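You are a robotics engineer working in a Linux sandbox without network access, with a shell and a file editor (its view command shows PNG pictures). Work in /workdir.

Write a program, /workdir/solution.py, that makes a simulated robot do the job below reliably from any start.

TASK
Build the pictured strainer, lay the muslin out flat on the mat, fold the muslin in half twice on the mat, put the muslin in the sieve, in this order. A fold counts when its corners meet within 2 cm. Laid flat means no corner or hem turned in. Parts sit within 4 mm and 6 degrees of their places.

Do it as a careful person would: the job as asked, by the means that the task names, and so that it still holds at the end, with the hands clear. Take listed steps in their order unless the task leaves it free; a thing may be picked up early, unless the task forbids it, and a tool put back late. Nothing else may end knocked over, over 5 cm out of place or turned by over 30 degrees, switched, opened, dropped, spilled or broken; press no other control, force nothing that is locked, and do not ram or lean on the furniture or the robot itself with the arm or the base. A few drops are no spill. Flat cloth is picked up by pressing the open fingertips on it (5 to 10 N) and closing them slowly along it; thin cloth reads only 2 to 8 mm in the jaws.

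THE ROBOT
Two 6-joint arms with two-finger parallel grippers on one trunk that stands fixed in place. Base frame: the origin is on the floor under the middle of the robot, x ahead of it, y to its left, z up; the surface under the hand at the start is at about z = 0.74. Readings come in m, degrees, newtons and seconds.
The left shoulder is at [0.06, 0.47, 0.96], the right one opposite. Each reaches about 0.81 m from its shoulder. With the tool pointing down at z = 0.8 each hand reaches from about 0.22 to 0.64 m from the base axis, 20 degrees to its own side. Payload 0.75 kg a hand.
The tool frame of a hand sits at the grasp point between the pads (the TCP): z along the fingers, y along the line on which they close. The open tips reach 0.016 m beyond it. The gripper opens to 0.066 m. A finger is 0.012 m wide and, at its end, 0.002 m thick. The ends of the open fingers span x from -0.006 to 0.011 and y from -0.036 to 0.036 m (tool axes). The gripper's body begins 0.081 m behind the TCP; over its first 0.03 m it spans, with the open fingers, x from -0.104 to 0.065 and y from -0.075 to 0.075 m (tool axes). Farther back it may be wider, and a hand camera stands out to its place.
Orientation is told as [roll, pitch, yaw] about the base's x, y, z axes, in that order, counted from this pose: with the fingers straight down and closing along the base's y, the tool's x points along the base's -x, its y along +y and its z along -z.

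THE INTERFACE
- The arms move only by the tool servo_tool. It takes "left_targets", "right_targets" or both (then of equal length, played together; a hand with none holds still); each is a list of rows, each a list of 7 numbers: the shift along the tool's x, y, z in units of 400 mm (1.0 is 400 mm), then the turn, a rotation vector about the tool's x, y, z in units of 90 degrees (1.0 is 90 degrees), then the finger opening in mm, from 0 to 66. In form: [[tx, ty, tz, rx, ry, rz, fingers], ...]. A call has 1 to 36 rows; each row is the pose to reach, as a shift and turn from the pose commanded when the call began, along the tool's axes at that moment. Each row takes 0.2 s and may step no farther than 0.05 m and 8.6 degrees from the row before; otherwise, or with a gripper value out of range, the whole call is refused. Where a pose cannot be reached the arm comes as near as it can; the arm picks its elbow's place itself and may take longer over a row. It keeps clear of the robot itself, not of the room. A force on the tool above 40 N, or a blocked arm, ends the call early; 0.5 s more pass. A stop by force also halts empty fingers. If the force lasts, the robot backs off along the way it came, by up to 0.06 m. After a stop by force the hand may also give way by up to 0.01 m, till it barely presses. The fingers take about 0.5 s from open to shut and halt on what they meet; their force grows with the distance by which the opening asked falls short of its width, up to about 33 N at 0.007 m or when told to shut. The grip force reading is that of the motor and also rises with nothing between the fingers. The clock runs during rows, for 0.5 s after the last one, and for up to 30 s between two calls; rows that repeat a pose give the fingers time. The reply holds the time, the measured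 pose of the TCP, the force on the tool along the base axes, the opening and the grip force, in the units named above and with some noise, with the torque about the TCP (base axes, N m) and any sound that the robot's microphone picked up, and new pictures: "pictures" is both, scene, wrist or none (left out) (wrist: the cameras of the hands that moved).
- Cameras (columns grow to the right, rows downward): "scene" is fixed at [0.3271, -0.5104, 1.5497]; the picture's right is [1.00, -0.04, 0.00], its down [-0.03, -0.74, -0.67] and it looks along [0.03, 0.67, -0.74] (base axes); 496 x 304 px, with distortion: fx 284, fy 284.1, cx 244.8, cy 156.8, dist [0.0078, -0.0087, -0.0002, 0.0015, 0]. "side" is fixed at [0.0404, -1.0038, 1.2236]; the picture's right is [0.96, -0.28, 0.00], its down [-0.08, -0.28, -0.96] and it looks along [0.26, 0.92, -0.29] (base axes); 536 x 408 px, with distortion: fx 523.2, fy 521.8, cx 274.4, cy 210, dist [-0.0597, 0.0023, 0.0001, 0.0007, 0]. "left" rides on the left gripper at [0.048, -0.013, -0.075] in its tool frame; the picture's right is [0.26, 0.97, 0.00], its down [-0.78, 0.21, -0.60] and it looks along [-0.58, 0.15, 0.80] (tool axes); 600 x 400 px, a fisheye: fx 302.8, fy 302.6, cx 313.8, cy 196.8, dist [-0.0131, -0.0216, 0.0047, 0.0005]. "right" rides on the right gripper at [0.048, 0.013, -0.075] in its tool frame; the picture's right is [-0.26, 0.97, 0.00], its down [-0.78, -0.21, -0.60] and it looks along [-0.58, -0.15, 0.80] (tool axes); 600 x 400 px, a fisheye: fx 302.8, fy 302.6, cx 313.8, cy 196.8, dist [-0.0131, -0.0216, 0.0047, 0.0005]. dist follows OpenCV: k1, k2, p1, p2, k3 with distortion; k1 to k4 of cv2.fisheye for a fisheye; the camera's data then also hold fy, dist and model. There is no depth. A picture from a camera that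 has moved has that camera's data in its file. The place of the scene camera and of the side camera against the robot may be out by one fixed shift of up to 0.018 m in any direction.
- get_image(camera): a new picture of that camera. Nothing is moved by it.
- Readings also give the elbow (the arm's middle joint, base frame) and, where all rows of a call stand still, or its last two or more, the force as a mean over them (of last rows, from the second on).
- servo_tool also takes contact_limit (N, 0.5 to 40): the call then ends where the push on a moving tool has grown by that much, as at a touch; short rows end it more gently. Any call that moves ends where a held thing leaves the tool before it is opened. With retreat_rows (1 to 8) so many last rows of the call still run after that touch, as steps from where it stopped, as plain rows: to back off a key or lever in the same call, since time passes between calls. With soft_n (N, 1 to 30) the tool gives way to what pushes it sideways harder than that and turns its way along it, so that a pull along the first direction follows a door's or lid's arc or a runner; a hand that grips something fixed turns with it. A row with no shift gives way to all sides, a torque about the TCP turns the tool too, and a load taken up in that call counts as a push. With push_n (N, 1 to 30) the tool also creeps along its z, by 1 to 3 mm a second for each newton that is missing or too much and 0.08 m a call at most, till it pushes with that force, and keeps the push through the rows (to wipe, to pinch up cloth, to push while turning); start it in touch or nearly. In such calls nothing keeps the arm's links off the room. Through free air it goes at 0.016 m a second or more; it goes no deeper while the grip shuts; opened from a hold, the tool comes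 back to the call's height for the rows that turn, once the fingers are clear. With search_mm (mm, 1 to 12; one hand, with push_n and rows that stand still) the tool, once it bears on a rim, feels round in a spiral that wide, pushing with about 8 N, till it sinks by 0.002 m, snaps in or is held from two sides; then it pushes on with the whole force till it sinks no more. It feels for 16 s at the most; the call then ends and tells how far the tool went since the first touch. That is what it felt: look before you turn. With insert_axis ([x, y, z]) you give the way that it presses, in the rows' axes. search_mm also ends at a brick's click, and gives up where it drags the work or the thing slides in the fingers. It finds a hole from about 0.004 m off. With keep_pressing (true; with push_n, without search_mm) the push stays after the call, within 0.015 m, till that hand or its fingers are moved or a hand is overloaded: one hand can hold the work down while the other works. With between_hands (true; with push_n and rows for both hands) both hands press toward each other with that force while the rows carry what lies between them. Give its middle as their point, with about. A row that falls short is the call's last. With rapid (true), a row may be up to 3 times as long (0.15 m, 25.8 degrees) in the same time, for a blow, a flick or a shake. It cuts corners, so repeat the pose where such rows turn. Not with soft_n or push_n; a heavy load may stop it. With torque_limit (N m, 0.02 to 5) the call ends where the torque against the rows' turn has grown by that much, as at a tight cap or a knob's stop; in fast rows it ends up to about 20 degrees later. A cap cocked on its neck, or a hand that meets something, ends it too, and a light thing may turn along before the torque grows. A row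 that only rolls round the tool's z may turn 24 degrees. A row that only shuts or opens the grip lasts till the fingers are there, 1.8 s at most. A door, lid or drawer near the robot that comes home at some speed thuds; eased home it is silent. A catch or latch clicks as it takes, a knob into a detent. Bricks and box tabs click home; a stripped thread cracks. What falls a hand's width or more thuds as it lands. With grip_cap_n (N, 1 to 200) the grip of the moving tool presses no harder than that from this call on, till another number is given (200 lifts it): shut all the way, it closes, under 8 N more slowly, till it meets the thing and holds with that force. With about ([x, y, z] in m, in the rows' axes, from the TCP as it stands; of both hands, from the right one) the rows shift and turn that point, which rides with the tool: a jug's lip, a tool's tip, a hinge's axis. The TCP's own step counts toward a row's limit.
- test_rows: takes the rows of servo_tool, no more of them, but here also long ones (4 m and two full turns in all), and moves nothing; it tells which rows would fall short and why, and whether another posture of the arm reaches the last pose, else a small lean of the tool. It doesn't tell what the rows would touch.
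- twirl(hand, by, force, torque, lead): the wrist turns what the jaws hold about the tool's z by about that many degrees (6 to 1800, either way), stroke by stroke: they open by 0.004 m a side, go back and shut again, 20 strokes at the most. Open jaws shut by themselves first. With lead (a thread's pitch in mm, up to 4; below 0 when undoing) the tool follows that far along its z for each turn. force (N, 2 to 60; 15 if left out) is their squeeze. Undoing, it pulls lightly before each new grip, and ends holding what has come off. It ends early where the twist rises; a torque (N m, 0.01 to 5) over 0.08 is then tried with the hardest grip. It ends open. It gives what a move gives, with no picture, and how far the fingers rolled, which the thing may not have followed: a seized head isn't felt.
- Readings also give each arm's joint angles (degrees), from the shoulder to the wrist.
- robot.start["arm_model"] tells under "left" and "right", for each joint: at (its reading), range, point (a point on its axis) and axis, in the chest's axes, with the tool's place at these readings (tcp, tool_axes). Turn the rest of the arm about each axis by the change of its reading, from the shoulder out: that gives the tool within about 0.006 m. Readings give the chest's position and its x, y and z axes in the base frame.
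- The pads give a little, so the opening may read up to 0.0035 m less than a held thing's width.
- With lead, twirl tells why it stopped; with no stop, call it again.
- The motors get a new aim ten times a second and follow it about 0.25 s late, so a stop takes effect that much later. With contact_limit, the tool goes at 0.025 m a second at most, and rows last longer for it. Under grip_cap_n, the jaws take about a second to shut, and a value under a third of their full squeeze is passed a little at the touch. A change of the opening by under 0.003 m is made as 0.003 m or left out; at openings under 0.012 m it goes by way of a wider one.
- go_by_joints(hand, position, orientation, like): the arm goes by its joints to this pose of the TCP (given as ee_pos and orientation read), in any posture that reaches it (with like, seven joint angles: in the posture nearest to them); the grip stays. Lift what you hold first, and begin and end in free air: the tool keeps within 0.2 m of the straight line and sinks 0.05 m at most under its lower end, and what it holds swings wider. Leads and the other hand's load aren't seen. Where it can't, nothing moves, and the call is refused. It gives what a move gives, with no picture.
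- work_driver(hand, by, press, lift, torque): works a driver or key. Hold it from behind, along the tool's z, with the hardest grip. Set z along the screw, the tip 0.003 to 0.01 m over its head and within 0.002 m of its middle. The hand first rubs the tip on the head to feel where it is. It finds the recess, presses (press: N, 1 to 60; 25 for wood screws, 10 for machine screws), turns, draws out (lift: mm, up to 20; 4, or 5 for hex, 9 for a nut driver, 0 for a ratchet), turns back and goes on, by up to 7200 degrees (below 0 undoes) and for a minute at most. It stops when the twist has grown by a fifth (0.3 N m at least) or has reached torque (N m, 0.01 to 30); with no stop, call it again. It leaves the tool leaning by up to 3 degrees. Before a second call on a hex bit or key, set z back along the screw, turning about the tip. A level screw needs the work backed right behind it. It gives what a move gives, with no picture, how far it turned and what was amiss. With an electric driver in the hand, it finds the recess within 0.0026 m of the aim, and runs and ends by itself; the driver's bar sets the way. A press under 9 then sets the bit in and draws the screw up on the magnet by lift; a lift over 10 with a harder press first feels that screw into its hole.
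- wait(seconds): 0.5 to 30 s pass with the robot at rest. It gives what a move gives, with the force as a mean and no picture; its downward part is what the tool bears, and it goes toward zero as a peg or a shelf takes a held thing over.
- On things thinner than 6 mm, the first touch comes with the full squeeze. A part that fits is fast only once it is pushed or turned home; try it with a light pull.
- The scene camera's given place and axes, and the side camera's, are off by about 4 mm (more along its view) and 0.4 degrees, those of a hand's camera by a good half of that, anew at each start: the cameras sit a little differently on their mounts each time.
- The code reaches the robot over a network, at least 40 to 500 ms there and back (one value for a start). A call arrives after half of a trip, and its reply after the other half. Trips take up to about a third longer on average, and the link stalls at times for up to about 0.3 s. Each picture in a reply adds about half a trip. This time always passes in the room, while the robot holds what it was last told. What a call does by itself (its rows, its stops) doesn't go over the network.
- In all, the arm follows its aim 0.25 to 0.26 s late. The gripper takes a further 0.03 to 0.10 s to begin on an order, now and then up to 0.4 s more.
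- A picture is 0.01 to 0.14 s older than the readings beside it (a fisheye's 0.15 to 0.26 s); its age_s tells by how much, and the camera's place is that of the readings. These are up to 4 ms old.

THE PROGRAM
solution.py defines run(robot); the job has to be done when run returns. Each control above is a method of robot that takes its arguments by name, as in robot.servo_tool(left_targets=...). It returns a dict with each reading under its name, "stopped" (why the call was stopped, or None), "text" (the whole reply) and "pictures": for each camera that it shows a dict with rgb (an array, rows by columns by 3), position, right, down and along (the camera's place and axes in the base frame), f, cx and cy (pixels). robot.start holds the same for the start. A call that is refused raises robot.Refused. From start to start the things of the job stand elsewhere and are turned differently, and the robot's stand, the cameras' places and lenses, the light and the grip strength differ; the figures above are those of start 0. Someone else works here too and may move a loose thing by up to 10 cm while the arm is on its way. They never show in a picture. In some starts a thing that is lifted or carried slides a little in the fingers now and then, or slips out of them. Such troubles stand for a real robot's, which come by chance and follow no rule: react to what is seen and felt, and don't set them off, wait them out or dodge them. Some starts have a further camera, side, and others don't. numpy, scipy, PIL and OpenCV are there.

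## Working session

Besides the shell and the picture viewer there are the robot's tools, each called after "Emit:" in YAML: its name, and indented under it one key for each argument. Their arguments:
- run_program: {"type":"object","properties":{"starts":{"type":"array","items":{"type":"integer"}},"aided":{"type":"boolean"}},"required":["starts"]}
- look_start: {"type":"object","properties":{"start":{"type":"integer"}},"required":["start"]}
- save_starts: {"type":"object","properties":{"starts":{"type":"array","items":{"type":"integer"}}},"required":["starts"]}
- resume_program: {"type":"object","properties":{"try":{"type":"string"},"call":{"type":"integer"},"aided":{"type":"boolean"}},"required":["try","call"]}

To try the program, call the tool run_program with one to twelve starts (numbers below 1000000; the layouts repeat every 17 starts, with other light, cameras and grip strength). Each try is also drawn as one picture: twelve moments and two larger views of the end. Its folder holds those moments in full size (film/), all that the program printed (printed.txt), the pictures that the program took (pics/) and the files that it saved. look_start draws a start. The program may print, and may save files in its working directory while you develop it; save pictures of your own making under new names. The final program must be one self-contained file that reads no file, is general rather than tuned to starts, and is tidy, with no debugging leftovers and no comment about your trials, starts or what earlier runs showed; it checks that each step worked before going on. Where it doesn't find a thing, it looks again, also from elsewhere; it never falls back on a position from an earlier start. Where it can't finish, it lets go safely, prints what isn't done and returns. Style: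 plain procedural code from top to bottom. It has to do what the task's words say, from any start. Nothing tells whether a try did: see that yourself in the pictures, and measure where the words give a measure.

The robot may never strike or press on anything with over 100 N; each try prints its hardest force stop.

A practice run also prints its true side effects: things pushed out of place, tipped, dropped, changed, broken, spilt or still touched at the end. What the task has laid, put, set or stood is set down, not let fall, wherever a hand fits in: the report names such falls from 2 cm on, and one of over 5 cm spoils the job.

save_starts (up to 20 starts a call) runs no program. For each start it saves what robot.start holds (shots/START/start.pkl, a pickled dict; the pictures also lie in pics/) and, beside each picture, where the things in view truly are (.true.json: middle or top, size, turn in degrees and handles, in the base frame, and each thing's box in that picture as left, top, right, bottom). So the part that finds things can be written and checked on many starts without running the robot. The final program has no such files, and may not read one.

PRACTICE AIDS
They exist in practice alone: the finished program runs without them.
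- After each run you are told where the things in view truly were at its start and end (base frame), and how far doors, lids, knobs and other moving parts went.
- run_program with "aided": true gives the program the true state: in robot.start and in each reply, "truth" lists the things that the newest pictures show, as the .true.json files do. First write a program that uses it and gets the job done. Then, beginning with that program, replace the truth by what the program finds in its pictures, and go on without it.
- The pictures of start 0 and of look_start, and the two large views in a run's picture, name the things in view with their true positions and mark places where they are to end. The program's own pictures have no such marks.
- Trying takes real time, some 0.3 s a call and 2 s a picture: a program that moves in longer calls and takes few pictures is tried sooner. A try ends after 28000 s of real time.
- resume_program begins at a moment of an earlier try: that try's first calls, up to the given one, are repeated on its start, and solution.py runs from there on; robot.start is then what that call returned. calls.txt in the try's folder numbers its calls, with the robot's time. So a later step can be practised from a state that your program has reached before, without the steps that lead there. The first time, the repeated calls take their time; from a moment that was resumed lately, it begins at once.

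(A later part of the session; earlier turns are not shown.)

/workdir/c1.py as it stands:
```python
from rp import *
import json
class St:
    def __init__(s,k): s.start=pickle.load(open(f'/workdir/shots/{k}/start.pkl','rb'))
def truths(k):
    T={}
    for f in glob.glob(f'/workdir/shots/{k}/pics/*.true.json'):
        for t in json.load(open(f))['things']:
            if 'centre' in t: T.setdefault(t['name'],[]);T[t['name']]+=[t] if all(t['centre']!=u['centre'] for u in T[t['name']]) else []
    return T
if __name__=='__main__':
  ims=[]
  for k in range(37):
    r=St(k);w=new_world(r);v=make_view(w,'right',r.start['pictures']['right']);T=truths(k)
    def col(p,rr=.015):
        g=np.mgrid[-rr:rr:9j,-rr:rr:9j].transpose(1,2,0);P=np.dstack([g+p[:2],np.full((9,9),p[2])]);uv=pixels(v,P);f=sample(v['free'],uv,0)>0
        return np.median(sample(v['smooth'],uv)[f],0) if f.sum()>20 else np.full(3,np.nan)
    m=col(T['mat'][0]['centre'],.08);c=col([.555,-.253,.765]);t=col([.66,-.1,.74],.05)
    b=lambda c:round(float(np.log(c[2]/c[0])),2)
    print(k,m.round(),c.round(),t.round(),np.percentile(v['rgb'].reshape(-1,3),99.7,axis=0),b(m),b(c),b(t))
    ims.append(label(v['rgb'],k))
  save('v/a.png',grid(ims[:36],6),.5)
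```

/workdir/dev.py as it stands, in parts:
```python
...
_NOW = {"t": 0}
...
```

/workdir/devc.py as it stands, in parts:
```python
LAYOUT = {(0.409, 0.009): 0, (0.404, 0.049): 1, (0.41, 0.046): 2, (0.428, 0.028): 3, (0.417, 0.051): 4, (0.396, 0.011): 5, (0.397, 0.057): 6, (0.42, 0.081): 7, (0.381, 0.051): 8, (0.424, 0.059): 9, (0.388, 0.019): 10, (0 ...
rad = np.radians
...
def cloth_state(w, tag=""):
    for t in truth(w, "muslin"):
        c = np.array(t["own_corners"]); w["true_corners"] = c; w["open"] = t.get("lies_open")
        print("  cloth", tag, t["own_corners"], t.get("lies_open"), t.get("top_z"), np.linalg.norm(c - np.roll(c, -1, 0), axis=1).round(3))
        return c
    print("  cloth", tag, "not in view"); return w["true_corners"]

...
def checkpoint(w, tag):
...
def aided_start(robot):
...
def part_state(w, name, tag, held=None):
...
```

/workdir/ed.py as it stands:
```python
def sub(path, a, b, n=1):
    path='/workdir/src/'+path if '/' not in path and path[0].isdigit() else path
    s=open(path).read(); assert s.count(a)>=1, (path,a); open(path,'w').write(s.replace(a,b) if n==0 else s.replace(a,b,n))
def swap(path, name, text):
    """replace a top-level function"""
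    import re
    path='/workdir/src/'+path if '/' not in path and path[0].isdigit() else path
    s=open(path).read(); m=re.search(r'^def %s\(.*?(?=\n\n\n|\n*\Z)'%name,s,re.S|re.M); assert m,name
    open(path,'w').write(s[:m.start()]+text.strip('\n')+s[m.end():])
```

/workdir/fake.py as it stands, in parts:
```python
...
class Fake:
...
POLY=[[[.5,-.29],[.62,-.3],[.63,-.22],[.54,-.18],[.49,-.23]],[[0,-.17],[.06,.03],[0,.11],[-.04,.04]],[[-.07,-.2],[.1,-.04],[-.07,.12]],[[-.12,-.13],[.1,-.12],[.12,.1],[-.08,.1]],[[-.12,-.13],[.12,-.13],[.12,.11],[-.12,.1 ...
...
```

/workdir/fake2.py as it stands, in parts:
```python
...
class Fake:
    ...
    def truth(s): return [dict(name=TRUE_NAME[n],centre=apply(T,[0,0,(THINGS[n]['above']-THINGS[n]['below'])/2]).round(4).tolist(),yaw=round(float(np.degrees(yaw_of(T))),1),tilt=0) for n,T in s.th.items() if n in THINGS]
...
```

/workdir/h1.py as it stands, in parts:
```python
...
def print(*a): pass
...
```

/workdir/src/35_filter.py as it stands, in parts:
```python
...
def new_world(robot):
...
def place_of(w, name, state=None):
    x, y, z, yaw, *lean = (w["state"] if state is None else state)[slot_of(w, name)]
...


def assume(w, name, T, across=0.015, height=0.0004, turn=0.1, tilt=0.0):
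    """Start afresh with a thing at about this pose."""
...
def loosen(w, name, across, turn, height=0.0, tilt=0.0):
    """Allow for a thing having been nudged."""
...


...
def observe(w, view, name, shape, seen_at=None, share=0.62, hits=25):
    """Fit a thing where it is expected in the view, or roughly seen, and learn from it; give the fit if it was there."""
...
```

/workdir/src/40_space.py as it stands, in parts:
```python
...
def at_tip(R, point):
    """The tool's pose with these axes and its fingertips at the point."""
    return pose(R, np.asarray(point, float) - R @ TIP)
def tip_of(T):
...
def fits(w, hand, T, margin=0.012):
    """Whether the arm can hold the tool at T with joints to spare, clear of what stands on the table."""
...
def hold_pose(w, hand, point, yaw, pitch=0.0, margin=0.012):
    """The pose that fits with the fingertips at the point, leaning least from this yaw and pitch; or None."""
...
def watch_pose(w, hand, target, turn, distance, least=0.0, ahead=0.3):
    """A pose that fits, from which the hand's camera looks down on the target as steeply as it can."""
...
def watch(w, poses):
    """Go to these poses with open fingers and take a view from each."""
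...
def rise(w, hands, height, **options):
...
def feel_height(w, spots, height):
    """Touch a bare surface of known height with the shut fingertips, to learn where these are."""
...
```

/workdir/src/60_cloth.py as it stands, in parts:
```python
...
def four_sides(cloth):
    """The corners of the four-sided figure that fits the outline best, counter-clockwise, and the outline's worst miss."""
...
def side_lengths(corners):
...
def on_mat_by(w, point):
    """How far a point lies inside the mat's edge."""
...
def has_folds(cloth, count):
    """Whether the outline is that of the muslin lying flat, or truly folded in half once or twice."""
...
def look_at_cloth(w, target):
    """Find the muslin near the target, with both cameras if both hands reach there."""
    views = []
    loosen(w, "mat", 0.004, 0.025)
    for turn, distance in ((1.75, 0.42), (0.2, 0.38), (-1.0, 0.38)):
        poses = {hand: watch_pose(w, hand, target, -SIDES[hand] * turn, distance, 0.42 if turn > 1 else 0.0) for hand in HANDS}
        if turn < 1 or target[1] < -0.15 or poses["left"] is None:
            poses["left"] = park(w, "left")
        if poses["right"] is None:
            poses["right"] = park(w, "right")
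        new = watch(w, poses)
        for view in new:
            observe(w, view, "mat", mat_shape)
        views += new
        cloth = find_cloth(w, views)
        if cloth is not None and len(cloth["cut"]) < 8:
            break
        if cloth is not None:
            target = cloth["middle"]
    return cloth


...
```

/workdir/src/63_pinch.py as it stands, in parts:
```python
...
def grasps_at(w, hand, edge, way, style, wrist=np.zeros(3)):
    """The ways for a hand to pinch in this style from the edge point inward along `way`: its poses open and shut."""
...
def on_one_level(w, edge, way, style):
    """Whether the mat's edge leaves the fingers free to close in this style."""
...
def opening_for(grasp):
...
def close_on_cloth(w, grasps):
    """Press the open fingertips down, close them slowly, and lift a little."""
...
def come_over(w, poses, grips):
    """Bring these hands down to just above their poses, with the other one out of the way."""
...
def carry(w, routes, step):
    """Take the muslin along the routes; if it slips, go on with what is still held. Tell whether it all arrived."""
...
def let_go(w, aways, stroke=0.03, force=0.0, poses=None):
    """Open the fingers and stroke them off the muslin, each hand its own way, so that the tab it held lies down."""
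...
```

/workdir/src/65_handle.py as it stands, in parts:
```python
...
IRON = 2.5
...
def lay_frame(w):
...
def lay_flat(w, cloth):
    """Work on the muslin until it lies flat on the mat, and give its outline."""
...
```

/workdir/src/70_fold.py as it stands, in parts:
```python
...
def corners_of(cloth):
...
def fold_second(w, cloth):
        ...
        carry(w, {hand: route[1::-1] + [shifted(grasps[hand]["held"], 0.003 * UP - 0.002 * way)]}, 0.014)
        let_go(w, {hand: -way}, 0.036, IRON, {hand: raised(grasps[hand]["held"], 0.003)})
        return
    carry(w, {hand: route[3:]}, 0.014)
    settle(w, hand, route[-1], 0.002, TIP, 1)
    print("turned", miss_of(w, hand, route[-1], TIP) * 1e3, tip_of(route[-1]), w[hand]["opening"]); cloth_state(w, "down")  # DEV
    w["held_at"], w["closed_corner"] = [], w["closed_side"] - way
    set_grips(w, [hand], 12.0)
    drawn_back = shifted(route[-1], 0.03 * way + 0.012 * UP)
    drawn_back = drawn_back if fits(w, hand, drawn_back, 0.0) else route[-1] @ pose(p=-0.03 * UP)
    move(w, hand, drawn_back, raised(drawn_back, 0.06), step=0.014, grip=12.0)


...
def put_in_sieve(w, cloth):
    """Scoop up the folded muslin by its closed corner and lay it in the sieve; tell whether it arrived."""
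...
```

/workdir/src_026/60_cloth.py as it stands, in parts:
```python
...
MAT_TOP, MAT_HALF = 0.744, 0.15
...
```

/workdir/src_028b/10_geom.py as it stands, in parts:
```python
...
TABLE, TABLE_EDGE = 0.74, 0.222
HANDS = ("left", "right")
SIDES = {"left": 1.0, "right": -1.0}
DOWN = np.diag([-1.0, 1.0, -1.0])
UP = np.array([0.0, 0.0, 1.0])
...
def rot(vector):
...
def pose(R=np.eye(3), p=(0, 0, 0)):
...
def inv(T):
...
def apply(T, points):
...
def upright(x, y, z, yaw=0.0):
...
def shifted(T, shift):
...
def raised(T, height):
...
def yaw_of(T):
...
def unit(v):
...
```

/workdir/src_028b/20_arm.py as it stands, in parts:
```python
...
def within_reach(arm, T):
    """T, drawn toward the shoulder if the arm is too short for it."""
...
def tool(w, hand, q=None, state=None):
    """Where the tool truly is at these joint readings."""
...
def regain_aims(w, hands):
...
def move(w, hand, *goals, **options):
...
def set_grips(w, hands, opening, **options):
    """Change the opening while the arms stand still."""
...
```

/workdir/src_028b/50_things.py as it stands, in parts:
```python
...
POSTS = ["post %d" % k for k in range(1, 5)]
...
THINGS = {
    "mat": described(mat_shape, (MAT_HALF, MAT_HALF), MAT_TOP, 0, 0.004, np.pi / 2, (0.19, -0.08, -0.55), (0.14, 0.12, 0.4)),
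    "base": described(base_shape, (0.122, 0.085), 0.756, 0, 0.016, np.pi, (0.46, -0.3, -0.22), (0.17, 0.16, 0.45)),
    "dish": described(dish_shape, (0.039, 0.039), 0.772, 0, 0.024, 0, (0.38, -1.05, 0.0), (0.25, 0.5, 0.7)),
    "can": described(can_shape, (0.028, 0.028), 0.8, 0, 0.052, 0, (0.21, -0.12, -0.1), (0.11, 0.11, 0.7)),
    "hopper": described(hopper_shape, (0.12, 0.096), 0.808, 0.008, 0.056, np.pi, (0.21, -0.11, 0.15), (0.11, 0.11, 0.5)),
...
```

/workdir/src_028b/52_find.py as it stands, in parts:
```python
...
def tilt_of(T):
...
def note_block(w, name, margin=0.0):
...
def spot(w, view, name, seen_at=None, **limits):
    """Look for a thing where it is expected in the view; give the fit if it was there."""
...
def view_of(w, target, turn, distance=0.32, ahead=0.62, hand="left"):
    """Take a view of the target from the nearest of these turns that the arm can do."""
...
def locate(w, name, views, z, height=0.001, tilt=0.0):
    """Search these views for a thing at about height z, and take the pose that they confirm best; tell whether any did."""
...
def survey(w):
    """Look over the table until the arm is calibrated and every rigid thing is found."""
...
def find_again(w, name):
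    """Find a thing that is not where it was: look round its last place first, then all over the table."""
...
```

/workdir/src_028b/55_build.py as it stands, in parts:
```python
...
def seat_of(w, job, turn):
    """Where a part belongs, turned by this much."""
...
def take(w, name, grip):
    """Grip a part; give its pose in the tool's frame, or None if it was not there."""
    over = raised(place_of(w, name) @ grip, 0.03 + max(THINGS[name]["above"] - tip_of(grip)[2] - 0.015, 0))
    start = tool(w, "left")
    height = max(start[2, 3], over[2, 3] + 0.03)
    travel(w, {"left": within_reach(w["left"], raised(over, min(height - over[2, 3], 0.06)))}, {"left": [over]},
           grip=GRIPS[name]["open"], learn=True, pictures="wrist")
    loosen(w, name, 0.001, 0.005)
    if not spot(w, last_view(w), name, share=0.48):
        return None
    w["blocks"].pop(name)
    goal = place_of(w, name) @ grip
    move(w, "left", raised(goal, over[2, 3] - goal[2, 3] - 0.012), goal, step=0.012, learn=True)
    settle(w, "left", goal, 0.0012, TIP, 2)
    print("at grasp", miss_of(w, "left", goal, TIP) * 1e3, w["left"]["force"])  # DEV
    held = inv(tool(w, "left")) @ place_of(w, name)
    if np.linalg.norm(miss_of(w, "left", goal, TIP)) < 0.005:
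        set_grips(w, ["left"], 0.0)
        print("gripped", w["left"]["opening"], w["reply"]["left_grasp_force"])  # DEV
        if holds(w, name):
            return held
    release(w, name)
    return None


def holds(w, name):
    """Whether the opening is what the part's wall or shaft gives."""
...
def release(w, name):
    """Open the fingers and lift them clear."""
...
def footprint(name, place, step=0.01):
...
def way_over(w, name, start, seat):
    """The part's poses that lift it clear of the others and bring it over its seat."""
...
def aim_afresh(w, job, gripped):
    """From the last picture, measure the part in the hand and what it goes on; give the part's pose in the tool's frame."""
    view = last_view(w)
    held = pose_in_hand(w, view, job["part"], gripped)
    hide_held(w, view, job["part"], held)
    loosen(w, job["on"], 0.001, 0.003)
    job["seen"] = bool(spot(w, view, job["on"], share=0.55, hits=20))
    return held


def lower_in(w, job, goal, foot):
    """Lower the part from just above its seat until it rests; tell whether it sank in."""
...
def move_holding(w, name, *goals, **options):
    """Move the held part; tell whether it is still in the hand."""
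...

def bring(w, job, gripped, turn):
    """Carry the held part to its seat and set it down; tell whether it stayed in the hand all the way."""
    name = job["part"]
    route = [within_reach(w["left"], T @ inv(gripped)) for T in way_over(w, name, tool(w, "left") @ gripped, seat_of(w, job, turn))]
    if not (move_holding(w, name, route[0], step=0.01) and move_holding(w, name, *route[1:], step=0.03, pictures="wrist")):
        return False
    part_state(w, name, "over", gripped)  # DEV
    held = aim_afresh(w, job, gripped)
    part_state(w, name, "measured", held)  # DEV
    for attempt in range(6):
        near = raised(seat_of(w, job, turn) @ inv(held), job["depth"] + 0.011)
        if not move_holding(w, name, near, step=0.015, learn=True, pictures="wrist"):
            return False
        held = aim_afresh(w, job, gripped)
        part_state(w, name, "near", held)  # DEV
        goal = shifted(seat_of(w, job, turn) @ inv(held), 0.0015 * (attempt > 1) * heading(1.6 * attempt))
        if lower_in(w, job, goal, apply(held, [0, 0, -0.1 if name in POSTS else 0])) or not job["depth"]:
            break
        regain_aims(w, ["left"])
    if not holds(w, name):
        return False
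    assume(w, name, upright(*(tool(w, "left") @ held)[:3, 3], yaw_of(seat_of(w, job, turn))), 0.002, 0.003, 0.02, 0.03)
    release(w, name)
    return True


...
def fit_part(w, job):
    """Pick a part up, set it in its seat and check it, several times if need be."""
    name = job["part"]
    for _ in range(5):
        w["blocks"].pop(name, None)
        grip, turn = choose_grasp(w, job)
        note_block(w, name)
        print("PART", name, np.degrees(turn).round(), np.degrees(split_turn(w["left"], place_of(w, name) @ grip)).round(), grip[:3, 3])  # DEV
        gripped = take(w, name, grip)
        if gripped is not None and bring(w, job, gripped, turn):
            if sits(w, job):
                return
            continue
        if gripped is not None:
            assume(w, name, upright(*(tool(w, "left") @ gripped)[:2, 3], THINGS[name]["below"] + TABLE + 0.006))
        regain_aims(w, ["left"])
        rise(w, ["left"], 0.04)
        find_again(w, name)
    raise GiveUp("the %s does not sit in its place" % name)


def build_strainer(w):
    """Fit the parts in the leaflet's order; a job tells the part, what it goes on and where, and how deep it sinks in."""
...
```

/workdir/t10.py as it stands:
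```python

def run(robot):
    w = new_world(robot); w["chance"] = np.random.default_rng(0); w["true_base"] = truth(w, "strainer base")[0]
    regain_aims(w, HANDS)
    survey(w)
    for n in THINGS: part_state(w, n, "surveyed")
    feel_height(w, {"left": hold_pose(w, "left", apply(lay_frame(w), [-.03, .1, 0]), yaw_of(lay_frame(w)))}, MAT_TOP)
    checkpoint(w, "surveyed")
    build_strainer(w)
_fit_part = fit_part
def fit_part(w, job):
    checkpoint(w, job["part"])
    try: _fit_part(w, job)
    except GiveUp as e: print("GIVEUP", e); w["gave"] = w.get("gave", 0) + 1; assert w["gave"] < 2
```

```bash
cd /workdir; python3 - <<'EOF'
from ed import *
open('src/52_find.py','a').write('''

def recheck(w, name, distance=0.32):
    """Make sure that a thing is still where it was, or find it again."""
    for turn in (0.6, -0.6):
        view = view_of(w, place_of(w, name)[:3, 3], turn, distance)
        loosen(w, name, 0.003, 0.015)
        if spot(w, view, name, share=0.55):
            return
    find_again(w, name)
''')
sub('60_cloth.py','''    views = []
    loosen(w, "mat", 0.004, 0.025)''','''    views, mat_seen = [], on_mat_by(w, target) < 0
    loosen(w, "mat", 0.004, 0.025)''')
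sub('60_cloth.py','''        for view in new:
            observe(w, view, "mat", mat_shape)
        views += new
''','''        views += new
        mat_seen = any([observe(w, view, "mat", mat_shape) for view in new]) or mat_seen
        if not mat_seen and len(views) > 1:
            mat_seen = locate(w, "mat", views, MAT_TOP, 0.0004)
''')
sub('55_build.py','''def bring(w, job, gripped, turn):
    """Carry the held part to its seat and set it down; tell whether it stayed in the hand all the way."""
    name = job["part"]
    route = [within_reach(w["left"], T @ inv(gripped)) for T in way_over(w, name, tool(w, "left") @ gripped, seat_of(w, job, turn))]
''','''def put_back(w, name, route):
    """Take the held part back along its route, and set it down where it came from."""
    regain_aims(w, ["left"])
    if move_holding(w, name, *route[:0:-1], step=0.025) and move_holding(w, name, raised(route[0], 0.001), step=0.005):
        release(w, name)
    note_block(w, name)


def bring(w, job, gripped, turn):
    """Carry the held part to its seat and set it down; tell whether it was let go there."""
    name, origin = job["part"], tool(w, "left")
    route = [within_reach(w["left"], T @ inv(gripped)) for T in way_over(w, name, origin @ gripped, seat_of(w, job, turn))]
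''')
sub('55_build.py','''    job["seen"] = bool(spot(w, view, job["on"], share=0.55, hits=20))
''','''    job["seen"] = bool(spot(w, view, job["on"], share=0.55, hits=20)) or job["seen"]
''')
sub('55_build.py','''    held = aim_afresh(w, job, gripped)
    part_state(w, name, "measured", held)  # DEV''','''    job["seen"] = bool(THINGS[name]["period"])
    held = aim_afresh(w, job, gripped)
    part_state(w, name, "measured", held)  # DEV''')
sub('55_build.py','''        if lower_in(w, job, goal, apply(held, [0, 0, -0.1 if name in POSTS else 0])) or not job["depth"]:
            break
        regain_aims(w, ["left"])
    if not holds(w, name):
        return False
    assume(w, name, upright(*(tool(w, "left") @ held)[:3, 3], yaw_of(seat_of(w, job, turn))), 0.002, 0.003, 0.02, 0.03)
    release(w, name)
    return True
''','''        if not job["seen"]:
            break
        if (lower_in(w, job, goal, apply(held, [0, 0, -0.1 if name in POSTS else 0])) or not job["depth"]) and holds(w, name):
            assume(w, name, upright(*(tool(w, "left") @ held)[:3, 3], yaw_of(seat_of(w, job, turn))), 0.002, 0.003, 0.02, 0.03)
            release(w, name)
            return True
        regain_aims(w, ["left"])
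    if holds(w, name):
        put_back(w, name, [origin @ gripped @ inv(held), *route])
        recheck(w, job["on"])
    return False
''')
sub('55_build.py','''        if gripped is not None:
            assume(w, name, upright(*(tool''','''        if name not in w["blocks"]:
            assume(w, name, upright(*(tool''')
sub('55_build.py','''            return held
    release(w, name)
    return None''','''            return held
    release(w, name)
    note_block(w, name)
    return None''')
sub('55_build.py','''    if move_holding(w, name, *route[:0:-1], step=0.025) and move_holding(w, name, raised(route[0], 0.001), step=0.005):
        release(w, name)
    note_block(w, name)
''','''    if move_holding(w, name, *route[:0:-1], step=0.025) and move_holding(w, name, raised(route[0], 0.001), step=0.005):
        release(w, name)
        note_block(w, name)
''')
sub('55_build.py','''            assume(w, name, upright(*(tool(w, "left") @ gripped)[:2, 3], THINGS[name]["below"] + TABLE + 0.006))''','''            assume(w, name, upright(*(tool(w, "left") @ gripped)[:2, 3], THINGS[name]["below"] + TABLE + 0.006))''')
open('src/80_main.py','w').write('''

# ---------------------------------------------------------------- the job

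def touch_mat(w, hands):
    frame = lay_frame(w)
    feel_height(w, {hand: hold_pose(w, hand, apply(frame, [-0.03, SIDES[hand] * 0.1, 0.0]), yaw_of(frame)) for hand in hands}, MAT_TOP)


def turn_to_mat(w):
    """Calibrate both arms on the mat, by sight and by touch."""
    for name in ["dish", "can", *POSTS]:
        w["blocks"].pop(name, None)
    w["cloth_limit"] = footprint("base", place_of(w, "base"))[:, 1].min()
    recheck(w, "mat", 0.36)
    middle = place_of(w, "mat")[:3, 3]
    for turn, distance, least in ((1.0, 0.33, 0.55), (-1.75, 0.4, 0.42)):
        poses = {hand: watch_pose(w, hand, middle, SIDES[hand] * turn, distance, least) for hand in HANDS}
        for view in watch(w, {hand: T for hand, T in poses.items() if T is not None}):
            observe(w, view, "mat", mat_shape)
    touch_mat(w, HANDS)
''')
EOF
cat > t11.py <<'EOF'

VARIANTS = [((-.009, .035, .035), .06, 7., 0), ((-.008, .05, .05), .03, 7., 0), ((-.008, .035, .035), .0, 12., 0),
            ((-.008, .035, .035), .03, 3., 0), ((-.008, .035, .035), .03, 7., .004), ((-.01, .05, .02), .0, 9., 0)]
ARC = 0
_closing_pose = closing_pose
def closing_pose(grasp, opening):
    T = _closing_pose(grasp, opening); s = 1 - opening / opening_for(grasp)
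    if not ARC or opening < 1: return T
    inner = tip_of(T) + grasp["way"] * opening / 2000
    a = -ARC * np.clip((s - .3) / .3, 0, 1) / (opening / 1000)
    return pose(p=inner) @ pose(rot(np.cross(grasp["way"], UP) * a)) @ pose(p=-inner) @ T
def use(k):
    global END_SCOOP, SCOOP_TILT, PINCH_PUSH, ARC
    END_SCOOP, SCOOP_TILT, PINCH_PUSH, ARC = VARIANTS[k % len(VARIANTS)] if k is not None else ((-.008, .035, .035), .06, 7., 0)
def layers(w, p, way):
    """(lower, upper) true corner indices nearest the point, and how far the lower juts out"""
    c = w["true_corners"]; lo = min(w["_lower"], key=lambda i: np.linalg.norm(c[i] - p)); up = min((i for i in range(4) if i not in w["_lower"]), key=lambda i: np.linalg.norm(c[i] - p))
    return lo, up, (c[up] - c[lo]) @ way
_fold_first = fold_first
def fold_first(w, cloth):
    c = w["true_corners"].copy(); _fold_first(w, cloth)
    if "_way" in w: w["_lower"] = list(np.argsort((c - c.mean(0)) @ w["_way"])[2:]); print("lower", w["_lower"])
_layer_left = layer_left
def layer_left(w, hand, edge, way):
    r = _layer_left(w, hand, edge, way); c = w["true_corners"]; lo, up, jut, z0 = w["_before"]
    print("TRIAL", w["_tag"], "jut %.0f z0 %s -> lower %.0f upper %.0f" % (jut * 1e3, z0, c[lo][2] * 1e3 - 744, c[up][2] * 1e3 - 744), "open %.1f" % (w[hand]["opening"] * 1e3), "camera", "LEFT" if r else "both")
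    return r
def before(w, edge, way, tag):
    lo, up, jut = layers(w, edge, way); w["_before"] = lo, up, jut, (w["true_corners"][[lo, up], 2] * 1e3 - 744).round(); w["_tag"] = tag
def trial(w, cloth, place, var, n, iron):
    c = corners_of(cloth); cs = w["closed_side"]; al = np.cross(UP, cs); al *= np.sign(al[0])
    o = sorted(sorted(c, key=lambda p: p @ cs)[:2], key=lambda p: p @ al); cl = sorted(sorted(c, key=lambda p: p @ cs)[2:], key=lambda p: p @ al)
    edge, way, far = [(o[1] + .42 * (cl[1] - o[1]), unit(o[0] - o[1]), .24), (o[0] + .42 * (cl[0] - o[0]), unit(o[1] - o[0]), .24),
                      (o[0] + .24 * (o[1] - o[0]), unit(cl[0] - o[0]), .2), (o[0] + .76 * (o[1] - o[0]), unit(cl[1] - o[1]), .2)][place]
    use(var)
    opts = [(g["cost"], h, g) for h in HANDS for g in grasps_at(w, h, edge, way, END_SCOOP)]
    if not opts or not on_one_level(w, edge, way, END_SCOOP): print("no grasp"); return True
    _, h, g = min(opts, key=lambda o: o[0]); before(w, edge, way, "var %d place %d n %d iron %d pitch %.0f" % (var % len(VARIANTS), place, n, iron, np.degrees(tilt_of(g["pose"] @ pose(DOWN)))))
    come_over(w, {h: g["pose"]}, {h: [opening_for(g)]}); close_on_cloth(w, {h: g})
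    L = far - 2 * END_SCOOP[2]; route = [shifted(g["held"], way * L * (1 - np.cos(np.pi * s)) / 2 + UP * (.012 * s + .38 * L * np.sin(np.pi * s))) for s in (.1, .2, .3)]
    route = [within_reach(w[h], T) for T in route]
    carry(w, {h: route}, .014); cloth_state(w, "lifted"); left = layer_left(w, h, edge, way)
    carry(w, {h: route[1::-1] + [shifted(g["held"], .003 * UP - .002 * way)]}, .014)
    if iron or not left: let_go(w, {h: -way}, .036, IRON, {h: raised(g["held"], .003)})
    else: set_grips(w, [h], 12.); rise(w, [h], .07, step=.015)
    use(None); return not left
_fold_second = fold_second
def fold_second(w, cloth):
    use(w["_var"]); w["_n"] += 1
    c = corners_of(cloth); al = np.cross(UP, w["closed_side"]); al *= np.sign(al[0])
    before(w, c.mean(0) + .12 * al, -al, "var %d real n %d" % (w["_var"] % len(VARIANTS), w["_n"]))
    _fold_second(w, cloth); use(None)
    if w["_n"] % 2 == 0: w["_var"] += 1
class Late(Exception): pass
_search = search_cloth
def search_cloth(w):
    if _NOW["t"] > w["_until"]: raise Late()
    c = _search(w); checkpoint(w, "seen"); return c
def loosely(cloth, n):
    s = np.sort(side_lengths(four_sides(cloth)[0])); return np.abs(s - (.12, .12, .24 / n, .24 / n)).max() < .035
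def second(w, cloth):
    w["_n"] = 0
    for _ in range(4):
        if loosely(cloth, 1): fold_second(w, cloth); cloth = search_cloth(w); print("FOLD2", has_folds(cloth, 2)); 
    return cloth
def into_sieve(w, cloth):
    if w["_built"]: recheck(w, "sieve")
    else:
        sv = [t for t in truth(w, "sieve") if t["centre"][2] > .75]
        if not sv: return
        assume(w, "sieve", upright(*sv[0]["centre"][:2], sv[0]["centre"][2] + .017, rad(sv[0]["yaw"])))
    print("SIEVE", put_in_sieve(w, cloth)); cloth_state(w, "end")
    for turn in (.5, -.8): view_of(w, place_of(w, "sieve")[:3, 3], turn, .25); cloth_state(w, "end")
def run(robot):
    w = new_world(robot); w["true_base"] = truth(w, "strainer base")[0]; w["true_corners"] = None; v = w["_var"] = LAYOUT[tuple(truth(w, "mat")[0]["centre"][:2])]
    regain_aims(w, HANDS); survey(w); touch_mat(w, ["left"]); w["_built"] = False
    try: build_strainer(w); w["_built"] = True
    except Exception: print("GIVEUP", _tb.format_exc()[-300:]); regain_aims(w, HANDS); rise(w, ["left"], .08, grip=40.)
    print("BUILT", w["_built"]); turn_to_mat(w)
    cloth_trials(w, v)
def cloth_trials(w, v):
    t0 = _NOW["t"]; w["_until"] = t0 + 800
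    try:
        cloth = lay_flat(w, search_cloth(w)); print("FLAT")
        for _ in range(2):
            if has_folds(cloth, 0): fold_first(w, cloth); cloth = search_cloth(w); print("FOLD1", has_folds(cloth, 1))
        if _NOW["t"] < t0 + 300:
            cloth = second(w, cloth)
            if v % 2 and loosely(cloth, 2): return into_sieve(w, cloth)
            cloth = lay_flat(w, cloth); print("FLAT AGAIN")
            fold_first(w, cloth); cloth = search_cloth(w); print("FOLD1", has_folds(cloth, 1))
        for place in range(4):
            for n in range(2):
                if not loosely(cloth, 1) or _NOW["t"] > t0 + 680: break
                ok = trial(w, cloth, place, v + 1 + place, n, (v + place) % 2); cloth = search_cloth(w)
                if ok: break
        cloth = second(w, cloth)
        if loosely(cloth, 2): into_sieve(w, cloth)
    except Late: print("LATE")
EOF
cat > t12.py <<'EOF'
def run(robot):
    w = aided_start(robot); w["_built"] = False; w["_var"] = w["var"]; cloth_trials(w, w["var"])
EOF
cat > fake3.py <<'EOF'
"""cloth stand-in whose outline follows what the program did"""
import fake,sys,os,numpy as np
from fake import *
def rect(c,a,hx,hy): return (apply(upright(*c[:2],0,a),[[-hx,-hy,0],[hx,-hy,0],[hx,hy,0],[-hx,-hy*-1,0]])[:,:2])
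def hook(name,fn):
    f=G[name]
    def g(w,*a,**k):
        r=f(w,*a,**k);fn(w,r,*a);return r
    G[name]=g
S={}
def setp(w,p): F=S['F'];F.polys=[np.array(p)-F.T['mat'][0]['centre'][:2]];F.n=1
M=lambda w:place_of(w,'mat')[:2,3]
hook('draw_out',lambda w,r,*a:setp(w,np.array(POLY[2])+M(w)))
hook('spread_out',lambda w,r,*a:setp(w,rect(M(w),yaw_of(lay_frame(w)),.121,.121)))
def pl(w,r,c,place): S['place']=place
hook('plan_first_fold',pl)
hook('fold_first',lambda w,r,*a:setp(w,rect(S['place'][:2,3],yaw_of(S['place']),.121,.06)))
hook('fold_second',lambda w,r,*a:setp(w,rect(apply(S['place'],[-.06,0,0]),yaw_of(S['place']),.06,.06)))
cnt=[0]
ll=G['_layer_left'] if '_layer_left' in G else G['layer_left']
def fl(*a): ll(*a);cnt[0]+=1;return cnt[0]%3==2
G['_layer_left' if '_layer_left' in G else 'layer_left']=fl
class F3(Fake):
    def servo_tool(s,**k):
        n=s.n;r=Fake.servo_tool(s,**k);s.n=n;return r
os.makedirs('/tmp/fk',exist_ok=True);os.chdir('/tmp/fk')
for k in map(int,sys.argv[1:]):
    G['_LOG'].clear();G['_OUT'].clear();G['_NOW']['t']=0;print('start',k);S['F']=F3(k,POLY);G['run'](S['F'])
EOF
./mk t11.py t12.py && time python3 fake3.py 0; grep -E "FLAT|FOLD|TRIAL|SIEVE|plan|no grasp|LATE|TIGHT|Error" /tmp/fk/log.txt | cut -c1-150
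```

```text
start 0
CLASH call 87 [ 0.1972 -0.0055]
wall 31 cpu 31 28.0]   cloth end [[0.544, -0.183, 0.741], [0.49, -0.228, 0.741], [0.584, -0.291, 0.767], [0.629, -0.221, 0.741]] 0.22 0.789 [0.07  0.116 0.087 0.093]
[ 23  67.1] plan 5.6 True 1.0 
[ 63 178.1] FLAT
[ 63 178.1] fold plan 2.28 30.0 [ 0.5   -0.866 -0.   ] [array([  0.,  -0., 106.]), array([-11., -11.,  30.]), array([ 14.,   4., 106.]), array([  9., 
[ 76 219.6] FOLD1 True
[ 85 240.4] TRIAL var 0 real n 1 jut 55 z0 [-3. -3.] -> lower -3 upper -3 open 1.6 camera both
[ 89 253.8] FOLD2 True
[101 291.0] plan 5.4 True 1.0 
[141 402.0] FLAT AGAIN
[141 402.0] fold plan 2.27 30.0 [ 0.5   -0.866 -0.   ] [array([  0.,  -0., 106.]), array([-11., -11.,  30.]), array([ 14.,   4., 106.]), array([  9., 
[154 443.5] FOLD1 True
[163 464.5] TRIAL var 1 place 0 n 0 iron 0 pitch 2 jut 55 z0 [-3. -3.] -> lower -3 upper -3 open 1.6 camera LEFT
[176 496.1] TRIAL var 1 place 0 n 1 iron 0 pitch 2 jut 55 z0 [-3. -3.] -> lower -3 upper -3 open 1.6 camera both
[190 530.0] TRIAL var 2 place 1 n 0 iron 1 pitch 0 jut -124 z0 [-3. -3.] -> lower -3 upper -3 open 1.6 camera both
[203 562.6] TRIAL var 3 place 2 n 0 iron 0 pitch 2 jut -75 z0 [-3. -3.] -> lower -3 upper -3 open 1.6 camera LEFT
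[215 593.9] TRIAL var 3 place 2 n 1 iron 0 pitch 2 jut -75 z0 [-3. -3.] -> lower -3 upper -3 open 1.6 camera both
[229 632.0] TRIAL var 4 place 3 n 0 iron 1 pitch 2 jut -75 z0 [-3. -3.] -> lower -3 upper -3 open 1.6 camera both
[243 667.9] TRIAL var 0 real n 1 jut 55 z0 [-3. -3.] -> lower -3 upper -3 open 1.6 camera LEFT
[248 680.6] FOLD2 True
[260 717.4] SIEVE True
real	0m30.853s
user	0m30.605s
sys	0m0.459s
```

```bash
cd /workdir; python3 - <<'EOF'
from ed import *
sub('70_fold.py','''    drawn_back = shifted(route[-1], 0.03 * way + 0.012 * UP)
    drawn_back = drawn_back if fits(w, hand, drawn_back, 0.0) else route[-1] @ pose(p=-0.03 * UP)
    move(w, hand, drawn_back, raised(drawn_back, 0.06), step=0.014, grip=12.0)''','''    move(w, hand, *(at_tip(rot(np.cross(way, UP) * back) @ route[-1][:3, :3], tip_of(route[-1]) + out * way + up * UP)
                    for out, up, back in ((0.034, 0.008, 0.19), (0.034, 0.06, 0.3))), step=0.014, grip=12.0)''')
s=open('t11.py').read()
a=s.index('VARIANTS =');b=s.index('def use(k)')
s=s[:a]+'VARIANTS = [((-.009, .035, .035), .06, 7., 0), ((-.008, .05, .05), .03, 7., 0), ((-.008, .027, .027), .02, 11., 0), ((-.008, .05, .05), .0, 11., 0)]\n'+s[b:]
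s=s.replace('if v % 2 and loosely','if v % 3 == 1 and loosely').replace('(v + place) % 2)','(v // 4 + place) % 2)')
open('t11.py','w').write(s)
EOF
./mk t11.py t12.py && python3 fake3.py 5 8 | cut -c1-150; grep -E "FLAT|FOLD|SIEVE|turn|no grasp|LATE|TIGHT|Error" /tmp/fk/log.txt | cut -c1-150; sed -n 1,60p fake2.py | cut -c1-220
```

```text
start 5
wall 30 cpu 30 26.2]   cloth end [[0.544, -0.183, 0.741], [0.49, -0.228, 0.741], [0.584, -0.291, 0.767], [0.629, -0.221, 0.741]] 0.22 0.789 [0.07  0.1
start 8
wall 27 cpu 27 20.4]   cloth end [[0.544, -0.183, 0.741], [0.49, -0.228, 0.741], [0.584, -0.291, 0.767], [0.629, -0.221, 0.741]] 0.22 0.789 [0.07  0.1
[ 62 171.2] FLAT
[ 74 209.2] FOLD1 True
[ 74 209.2] end turn left [0.4678 0.1542 0.744 ] [ 0.2839 -0.0001  0.744 ] [ -2.   3. -50.] 0.88
[ 84 235.5] turned [-0.0031  0.0123 -0.0307] [0.3153 0.0262 0.757 ] 0.0016
[ 87 244.0] FOLD2 True
[139 389.2] FLAT AGAIN
[151 427.2] FOLD1 True
[235 641.6] end turn left [0.468  0.1541 0.744 ] [ 0.2839 -0.0003  0.744 ] [ -2.   3. -50.] 0.88
[245 667.9] turned [-0.0035  0.014  -0.0349] [0.3153 0.026  0.757 ] 0.0016
[248 676.4] FOLD2 True
[260 712.0] SIEVE True
"""kinematic stand-in with a ray-cast picture of the rigid parts"""
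import sys,pickle,numpy as np,cv2,os,json,glob
src=open('/workdir/solution.py').read();G={};exec(compile(src,'solution.py','exec'),G);globals().update({k:v for k,v in G.items() if k not in('print','__builtins__')})
from c1 import truths
def tinted(n):
    t=tints(np.array([140.,178,205]))+THINGS[n]['tint'];return tuple(np.exp(t[2]+np.array([t[0],0,t[1]]))-6)
WOOD,OR,YE,GR,WH=[tinted(n) for n in('post 1','base','dish','sieve','hopper')]
def box(h,z0,z1,c,at=(0,0),holes=()): return ('b',h,z0,z1,c,at,holes)
def cyl(r,z0,z1,c,holes=()): return ('c',(r,r),z0,z1,c,(0,0),holes)
BODY={'mat':[box((.15,.15),-.004,0,(105,105,105))],'base':[box((.122,.085),-.016,0,OR,holes=[(*h[:2],.0065) for h in HOLES]+[(0,0,.041)]),box((.118,.08),-.016,-.012,(120,80,60))],
 'dish':[cyl(.039,-.024,0,YE,[(0,0,.036)]),cyl(.036,-.024,-.021,(200,160,30))],'can':[cyl(.028,-.052,0,tinted('can'),[(0,0,.025)]),cyl(.025,-.052,-.049,(170,170,170))],
 'post':[cyl(.009,-.1,0,WOOD),cyl(.006,-.111,.009,WOOD),cyl(.0045,0,.011,WOOD)],
 'hopper':[box((.12,.096),-.004,0,WH,holes=[(*h[:2],.007) for h in HOLES]),box((.04,.04),-.03,-.002,WH)]+[box((.0015,.05),0,.008,(190,190,190),(s*.0925,0)) for s in(-1,1)]+[box((.05,.0015),0,.008,(190,190,190),(0,s*.0925
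 'sieve':[box((.0045,.088),-.034,0,GR,(s*.0835,0)) for s in(-1,1)]+[box((.088,.0045),-.034,0,GR,(0,s*.0835)) for s in(-1,1)]+[box((.079,.079),-.034,-.03,(130,135,140))],
 'board':[box((.115,.08),-.008,0,WOOD),box((.04,.048),0,.012,WOOD,(-.0625,0))],'stand':[box((.11,.095),-.008,0,WOOD)]}
def render(p,cam,things):
    uv=np.stack(np.indices((400,600))[::-1],-1).astype(float);d=sight_lines(dict(p,camera=cam),uv).reshape(-1,3).astype(np.float32);o=cam[:3,3]
    im=np.tile(np.float32([140,178,205]),(len(d),1));best=np.full(len(d),9,np.float32)
    for n,T in things.items():
        R=T[:3,:3];oo=R.T@(o-T[:3,3]);body=BODY[n.split()[0]];rad_=max(np.linalg.norm([b[1][0]+abs(b[5][0]),b[1][1]+abs(b[5][1]),max(-b[2],b[3])]) for b in body)
        dd=d@R.astype(np.float32);idx=np.flatnonzero(np.linalg.norm(np.cross(dd,oo),axis=1)<rad_);dd=dd[idx]+1e-9
        for kind,h,z0,z1,c,at,holes in body:
            O=oo-[*at,0];tz=np.sort(np.c_[(z0-O[2])/dd[:,2],(z1-O[2])/dd[:,2]],1)
            def circ(x,y,r):
                a=(dd[:,:2]**2).sum(1);b=dd[:,:2]@(O[:2]-[x,y]);q=b*b-a*(((O[:2]-[x,y])**2).sum()-r*r);s=np.sqrt(np.maximum(q,0));return np.where(q>0,(-b-s)/a,9),np.where(q>0,(-b+s)/a,-9)
            if kind=='b':
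                t=np.sort(np.stack([(-np.array(h)-O[:2])/dd[:,:2],(np.array(h)-O[:2])/dd[:,:2]],-1),-1);a,b=t[...,0].max(1),t[...,1].min(1)
            else: a,b=circ(0,0,h[0])
            t0,t1=np.maximum(a,tz[:,0]),np.minimum(b,tz[:,1]);sh=np.where(a>tz[:,0],.75,1.)
            for hole in holes:
                a,b=circ(*hole);ins=(a<t0)&(t0<b);t0=np.where(ins,b,t0);sh=np.where(ins,.6,sh)
            hit=(t0<t1)&(t0>0)&(t0<best[idx]);best[idx[hit]]=t0[hit];im[idx[hit]]=sh[hit,None]*c
    return cv2.GaussianBlur(im.reshape(400,600,3),(0,0),.8).astype(np.uint8)
class Fake:
    class Refused(Exception): pass
    def __init__(s,k,events=None):
        s.start=pickle.load(open(f'/workdir/shots/{k}/start.pkl','rb'));T=truths(k);s.th={};s.events=events or (lambda s:0)
        for n in THINGS:
            t=T[TRUE_NAME[n]];t=[x for x in t if 'centre' in x][int(n[-1])-1 if n in POSTS else 0];s.th[n]=upright(*t['centre'][:2],THINGS[n]['top'],np.radians(t['yaw']))
        s.th['board']=raised(s.th['dish'],-.024)@upright(-.065,-.036,0);s.th['stand']=raised(s.th['hopper'],-.058)
        s.start['truth']=s.truth();s.w=new_world(s);s.aim={h:s.w[h]['read'] for h in HANDS};s.op={h:.066 for h in HANDS};s.t=0;s.q={h:s.w[h]['q'] for h in HANDS};s.held=None;s.np=0
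        s.err=np.random.default_rng(k).normal(size=6)*np.radians([.6,.6,.6,2,2,2])
    def truth(s): return [dict(name=TRUE_NAME[n],centre=apply(T,[0,0,(THINGS[n]['above']-THINGS[n]['below'])/2]).round(4).tolist(),yaw=round(float(np.degrees(yaw_of(T))),1),tilt=0) for n,T in s.th.items() if n in THINGS]
    def pic(s,h):
        p=dict(s.start['pictures'][h]);p['rgb']=render(p,s.true[h]@s.w[h]['mount'],s.th);s.np+=1
        v=make_view(dict(s.w,**{h:dict(s.w[h],opening=s.op[h])}),h,p);cv2.imwrite('p%03d.png'%len(G['_LOG']),(p['rgb']*v['free'][...,None])[...,::-1]);return p
    def floor(s):
        if not s.held: return .744-tip_of(s.true['left'])[2]
        n,H=s.held;T=s.true['left']@H;B=s.th['base'];loc=apply(inv(B),T[:3,3])
        if np.abs(loc[:2]).max()>.11: return -1
        foot=apply(inv(B)@T,[0,0,-.1 if n in POSTS else 0])
        if n in POSTS: z=.1 if np.linalg.norm(HOLES[:,:2]-foot[:2],axis=1).min()<.0018 else .111
        else: z={'dish':.012,'can':.044,'hopper':.104,'sieve':.138}[n]
        return z-loc[2]
    def reply(s,hands=(),pictures='none'):
        r={'t':s.t,'stopped':None,'text':''};s.true=getattr(s,'true',{})
        for h in HANDS:
            q=solve_joints(s.w[h],s.aim[h],s.q[h])
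            if q is None: q=s.q[h];r['text']+=h+' hand out of reach';print('OUT OF REACH',len(G['_LOG']))
            if ((q<s.w[h]['range'][:,0])|(q>s.w[h]['range'][:,1])).any(): print('JOINT LIMIT',len(G['_LOG']),h,np.degrees(q))
```

```bash
cd /workdir; ./mk t10.py && timeout 400 python3 fake2.py 0 | cut -c1-200; grep -E "off seat|GIVEUP|Error" /tmp/fk/0/log.txt | cut -c1-120; ./mk t11.py
```

```text
start 0
wall 54 cpu 72 [111 260.7]   true sieve set in base [ -0.1   0.2 121. ] yaw 0.0 tilt 0 believed [  0.   -0.2 121.2] tilt 0.2 base [0.333, 0.348, 0.748] -89.0
[ 28  74.1] off seat dish [ 0.0679  0.0027 -0.1843] [-91.0699   0.1391]
[ 39  96.9] off seat can [ 0.0855 -0.037  -0.1589] [-90.9201   0.2041]
[ 51 125.2] off seat post 4 [0.1666 0.1648 1.312 ] [-90.9459   0.0263]
[ 63 151.5] off seat post 2 [-0.0632  0.3738  1.3789] [-90.9388   0.0448]
[ 75 180.6] off seat post 1 [-0.0064  0.0579  0.8072] [-90.9544   0.09  ]
[ 87 205.3] off seat post 3 [-0.0531  0.2098  1.2301] [-90.9146   0.0032]
[ 99 233.9] off seat hopper [-0.0114  0.1925  0.1164] [0.0421 0.059 ]
[111 260.7] off seat sieve [-0.0245  0.0619  0.1155] [-0.1053  0.1742]
```

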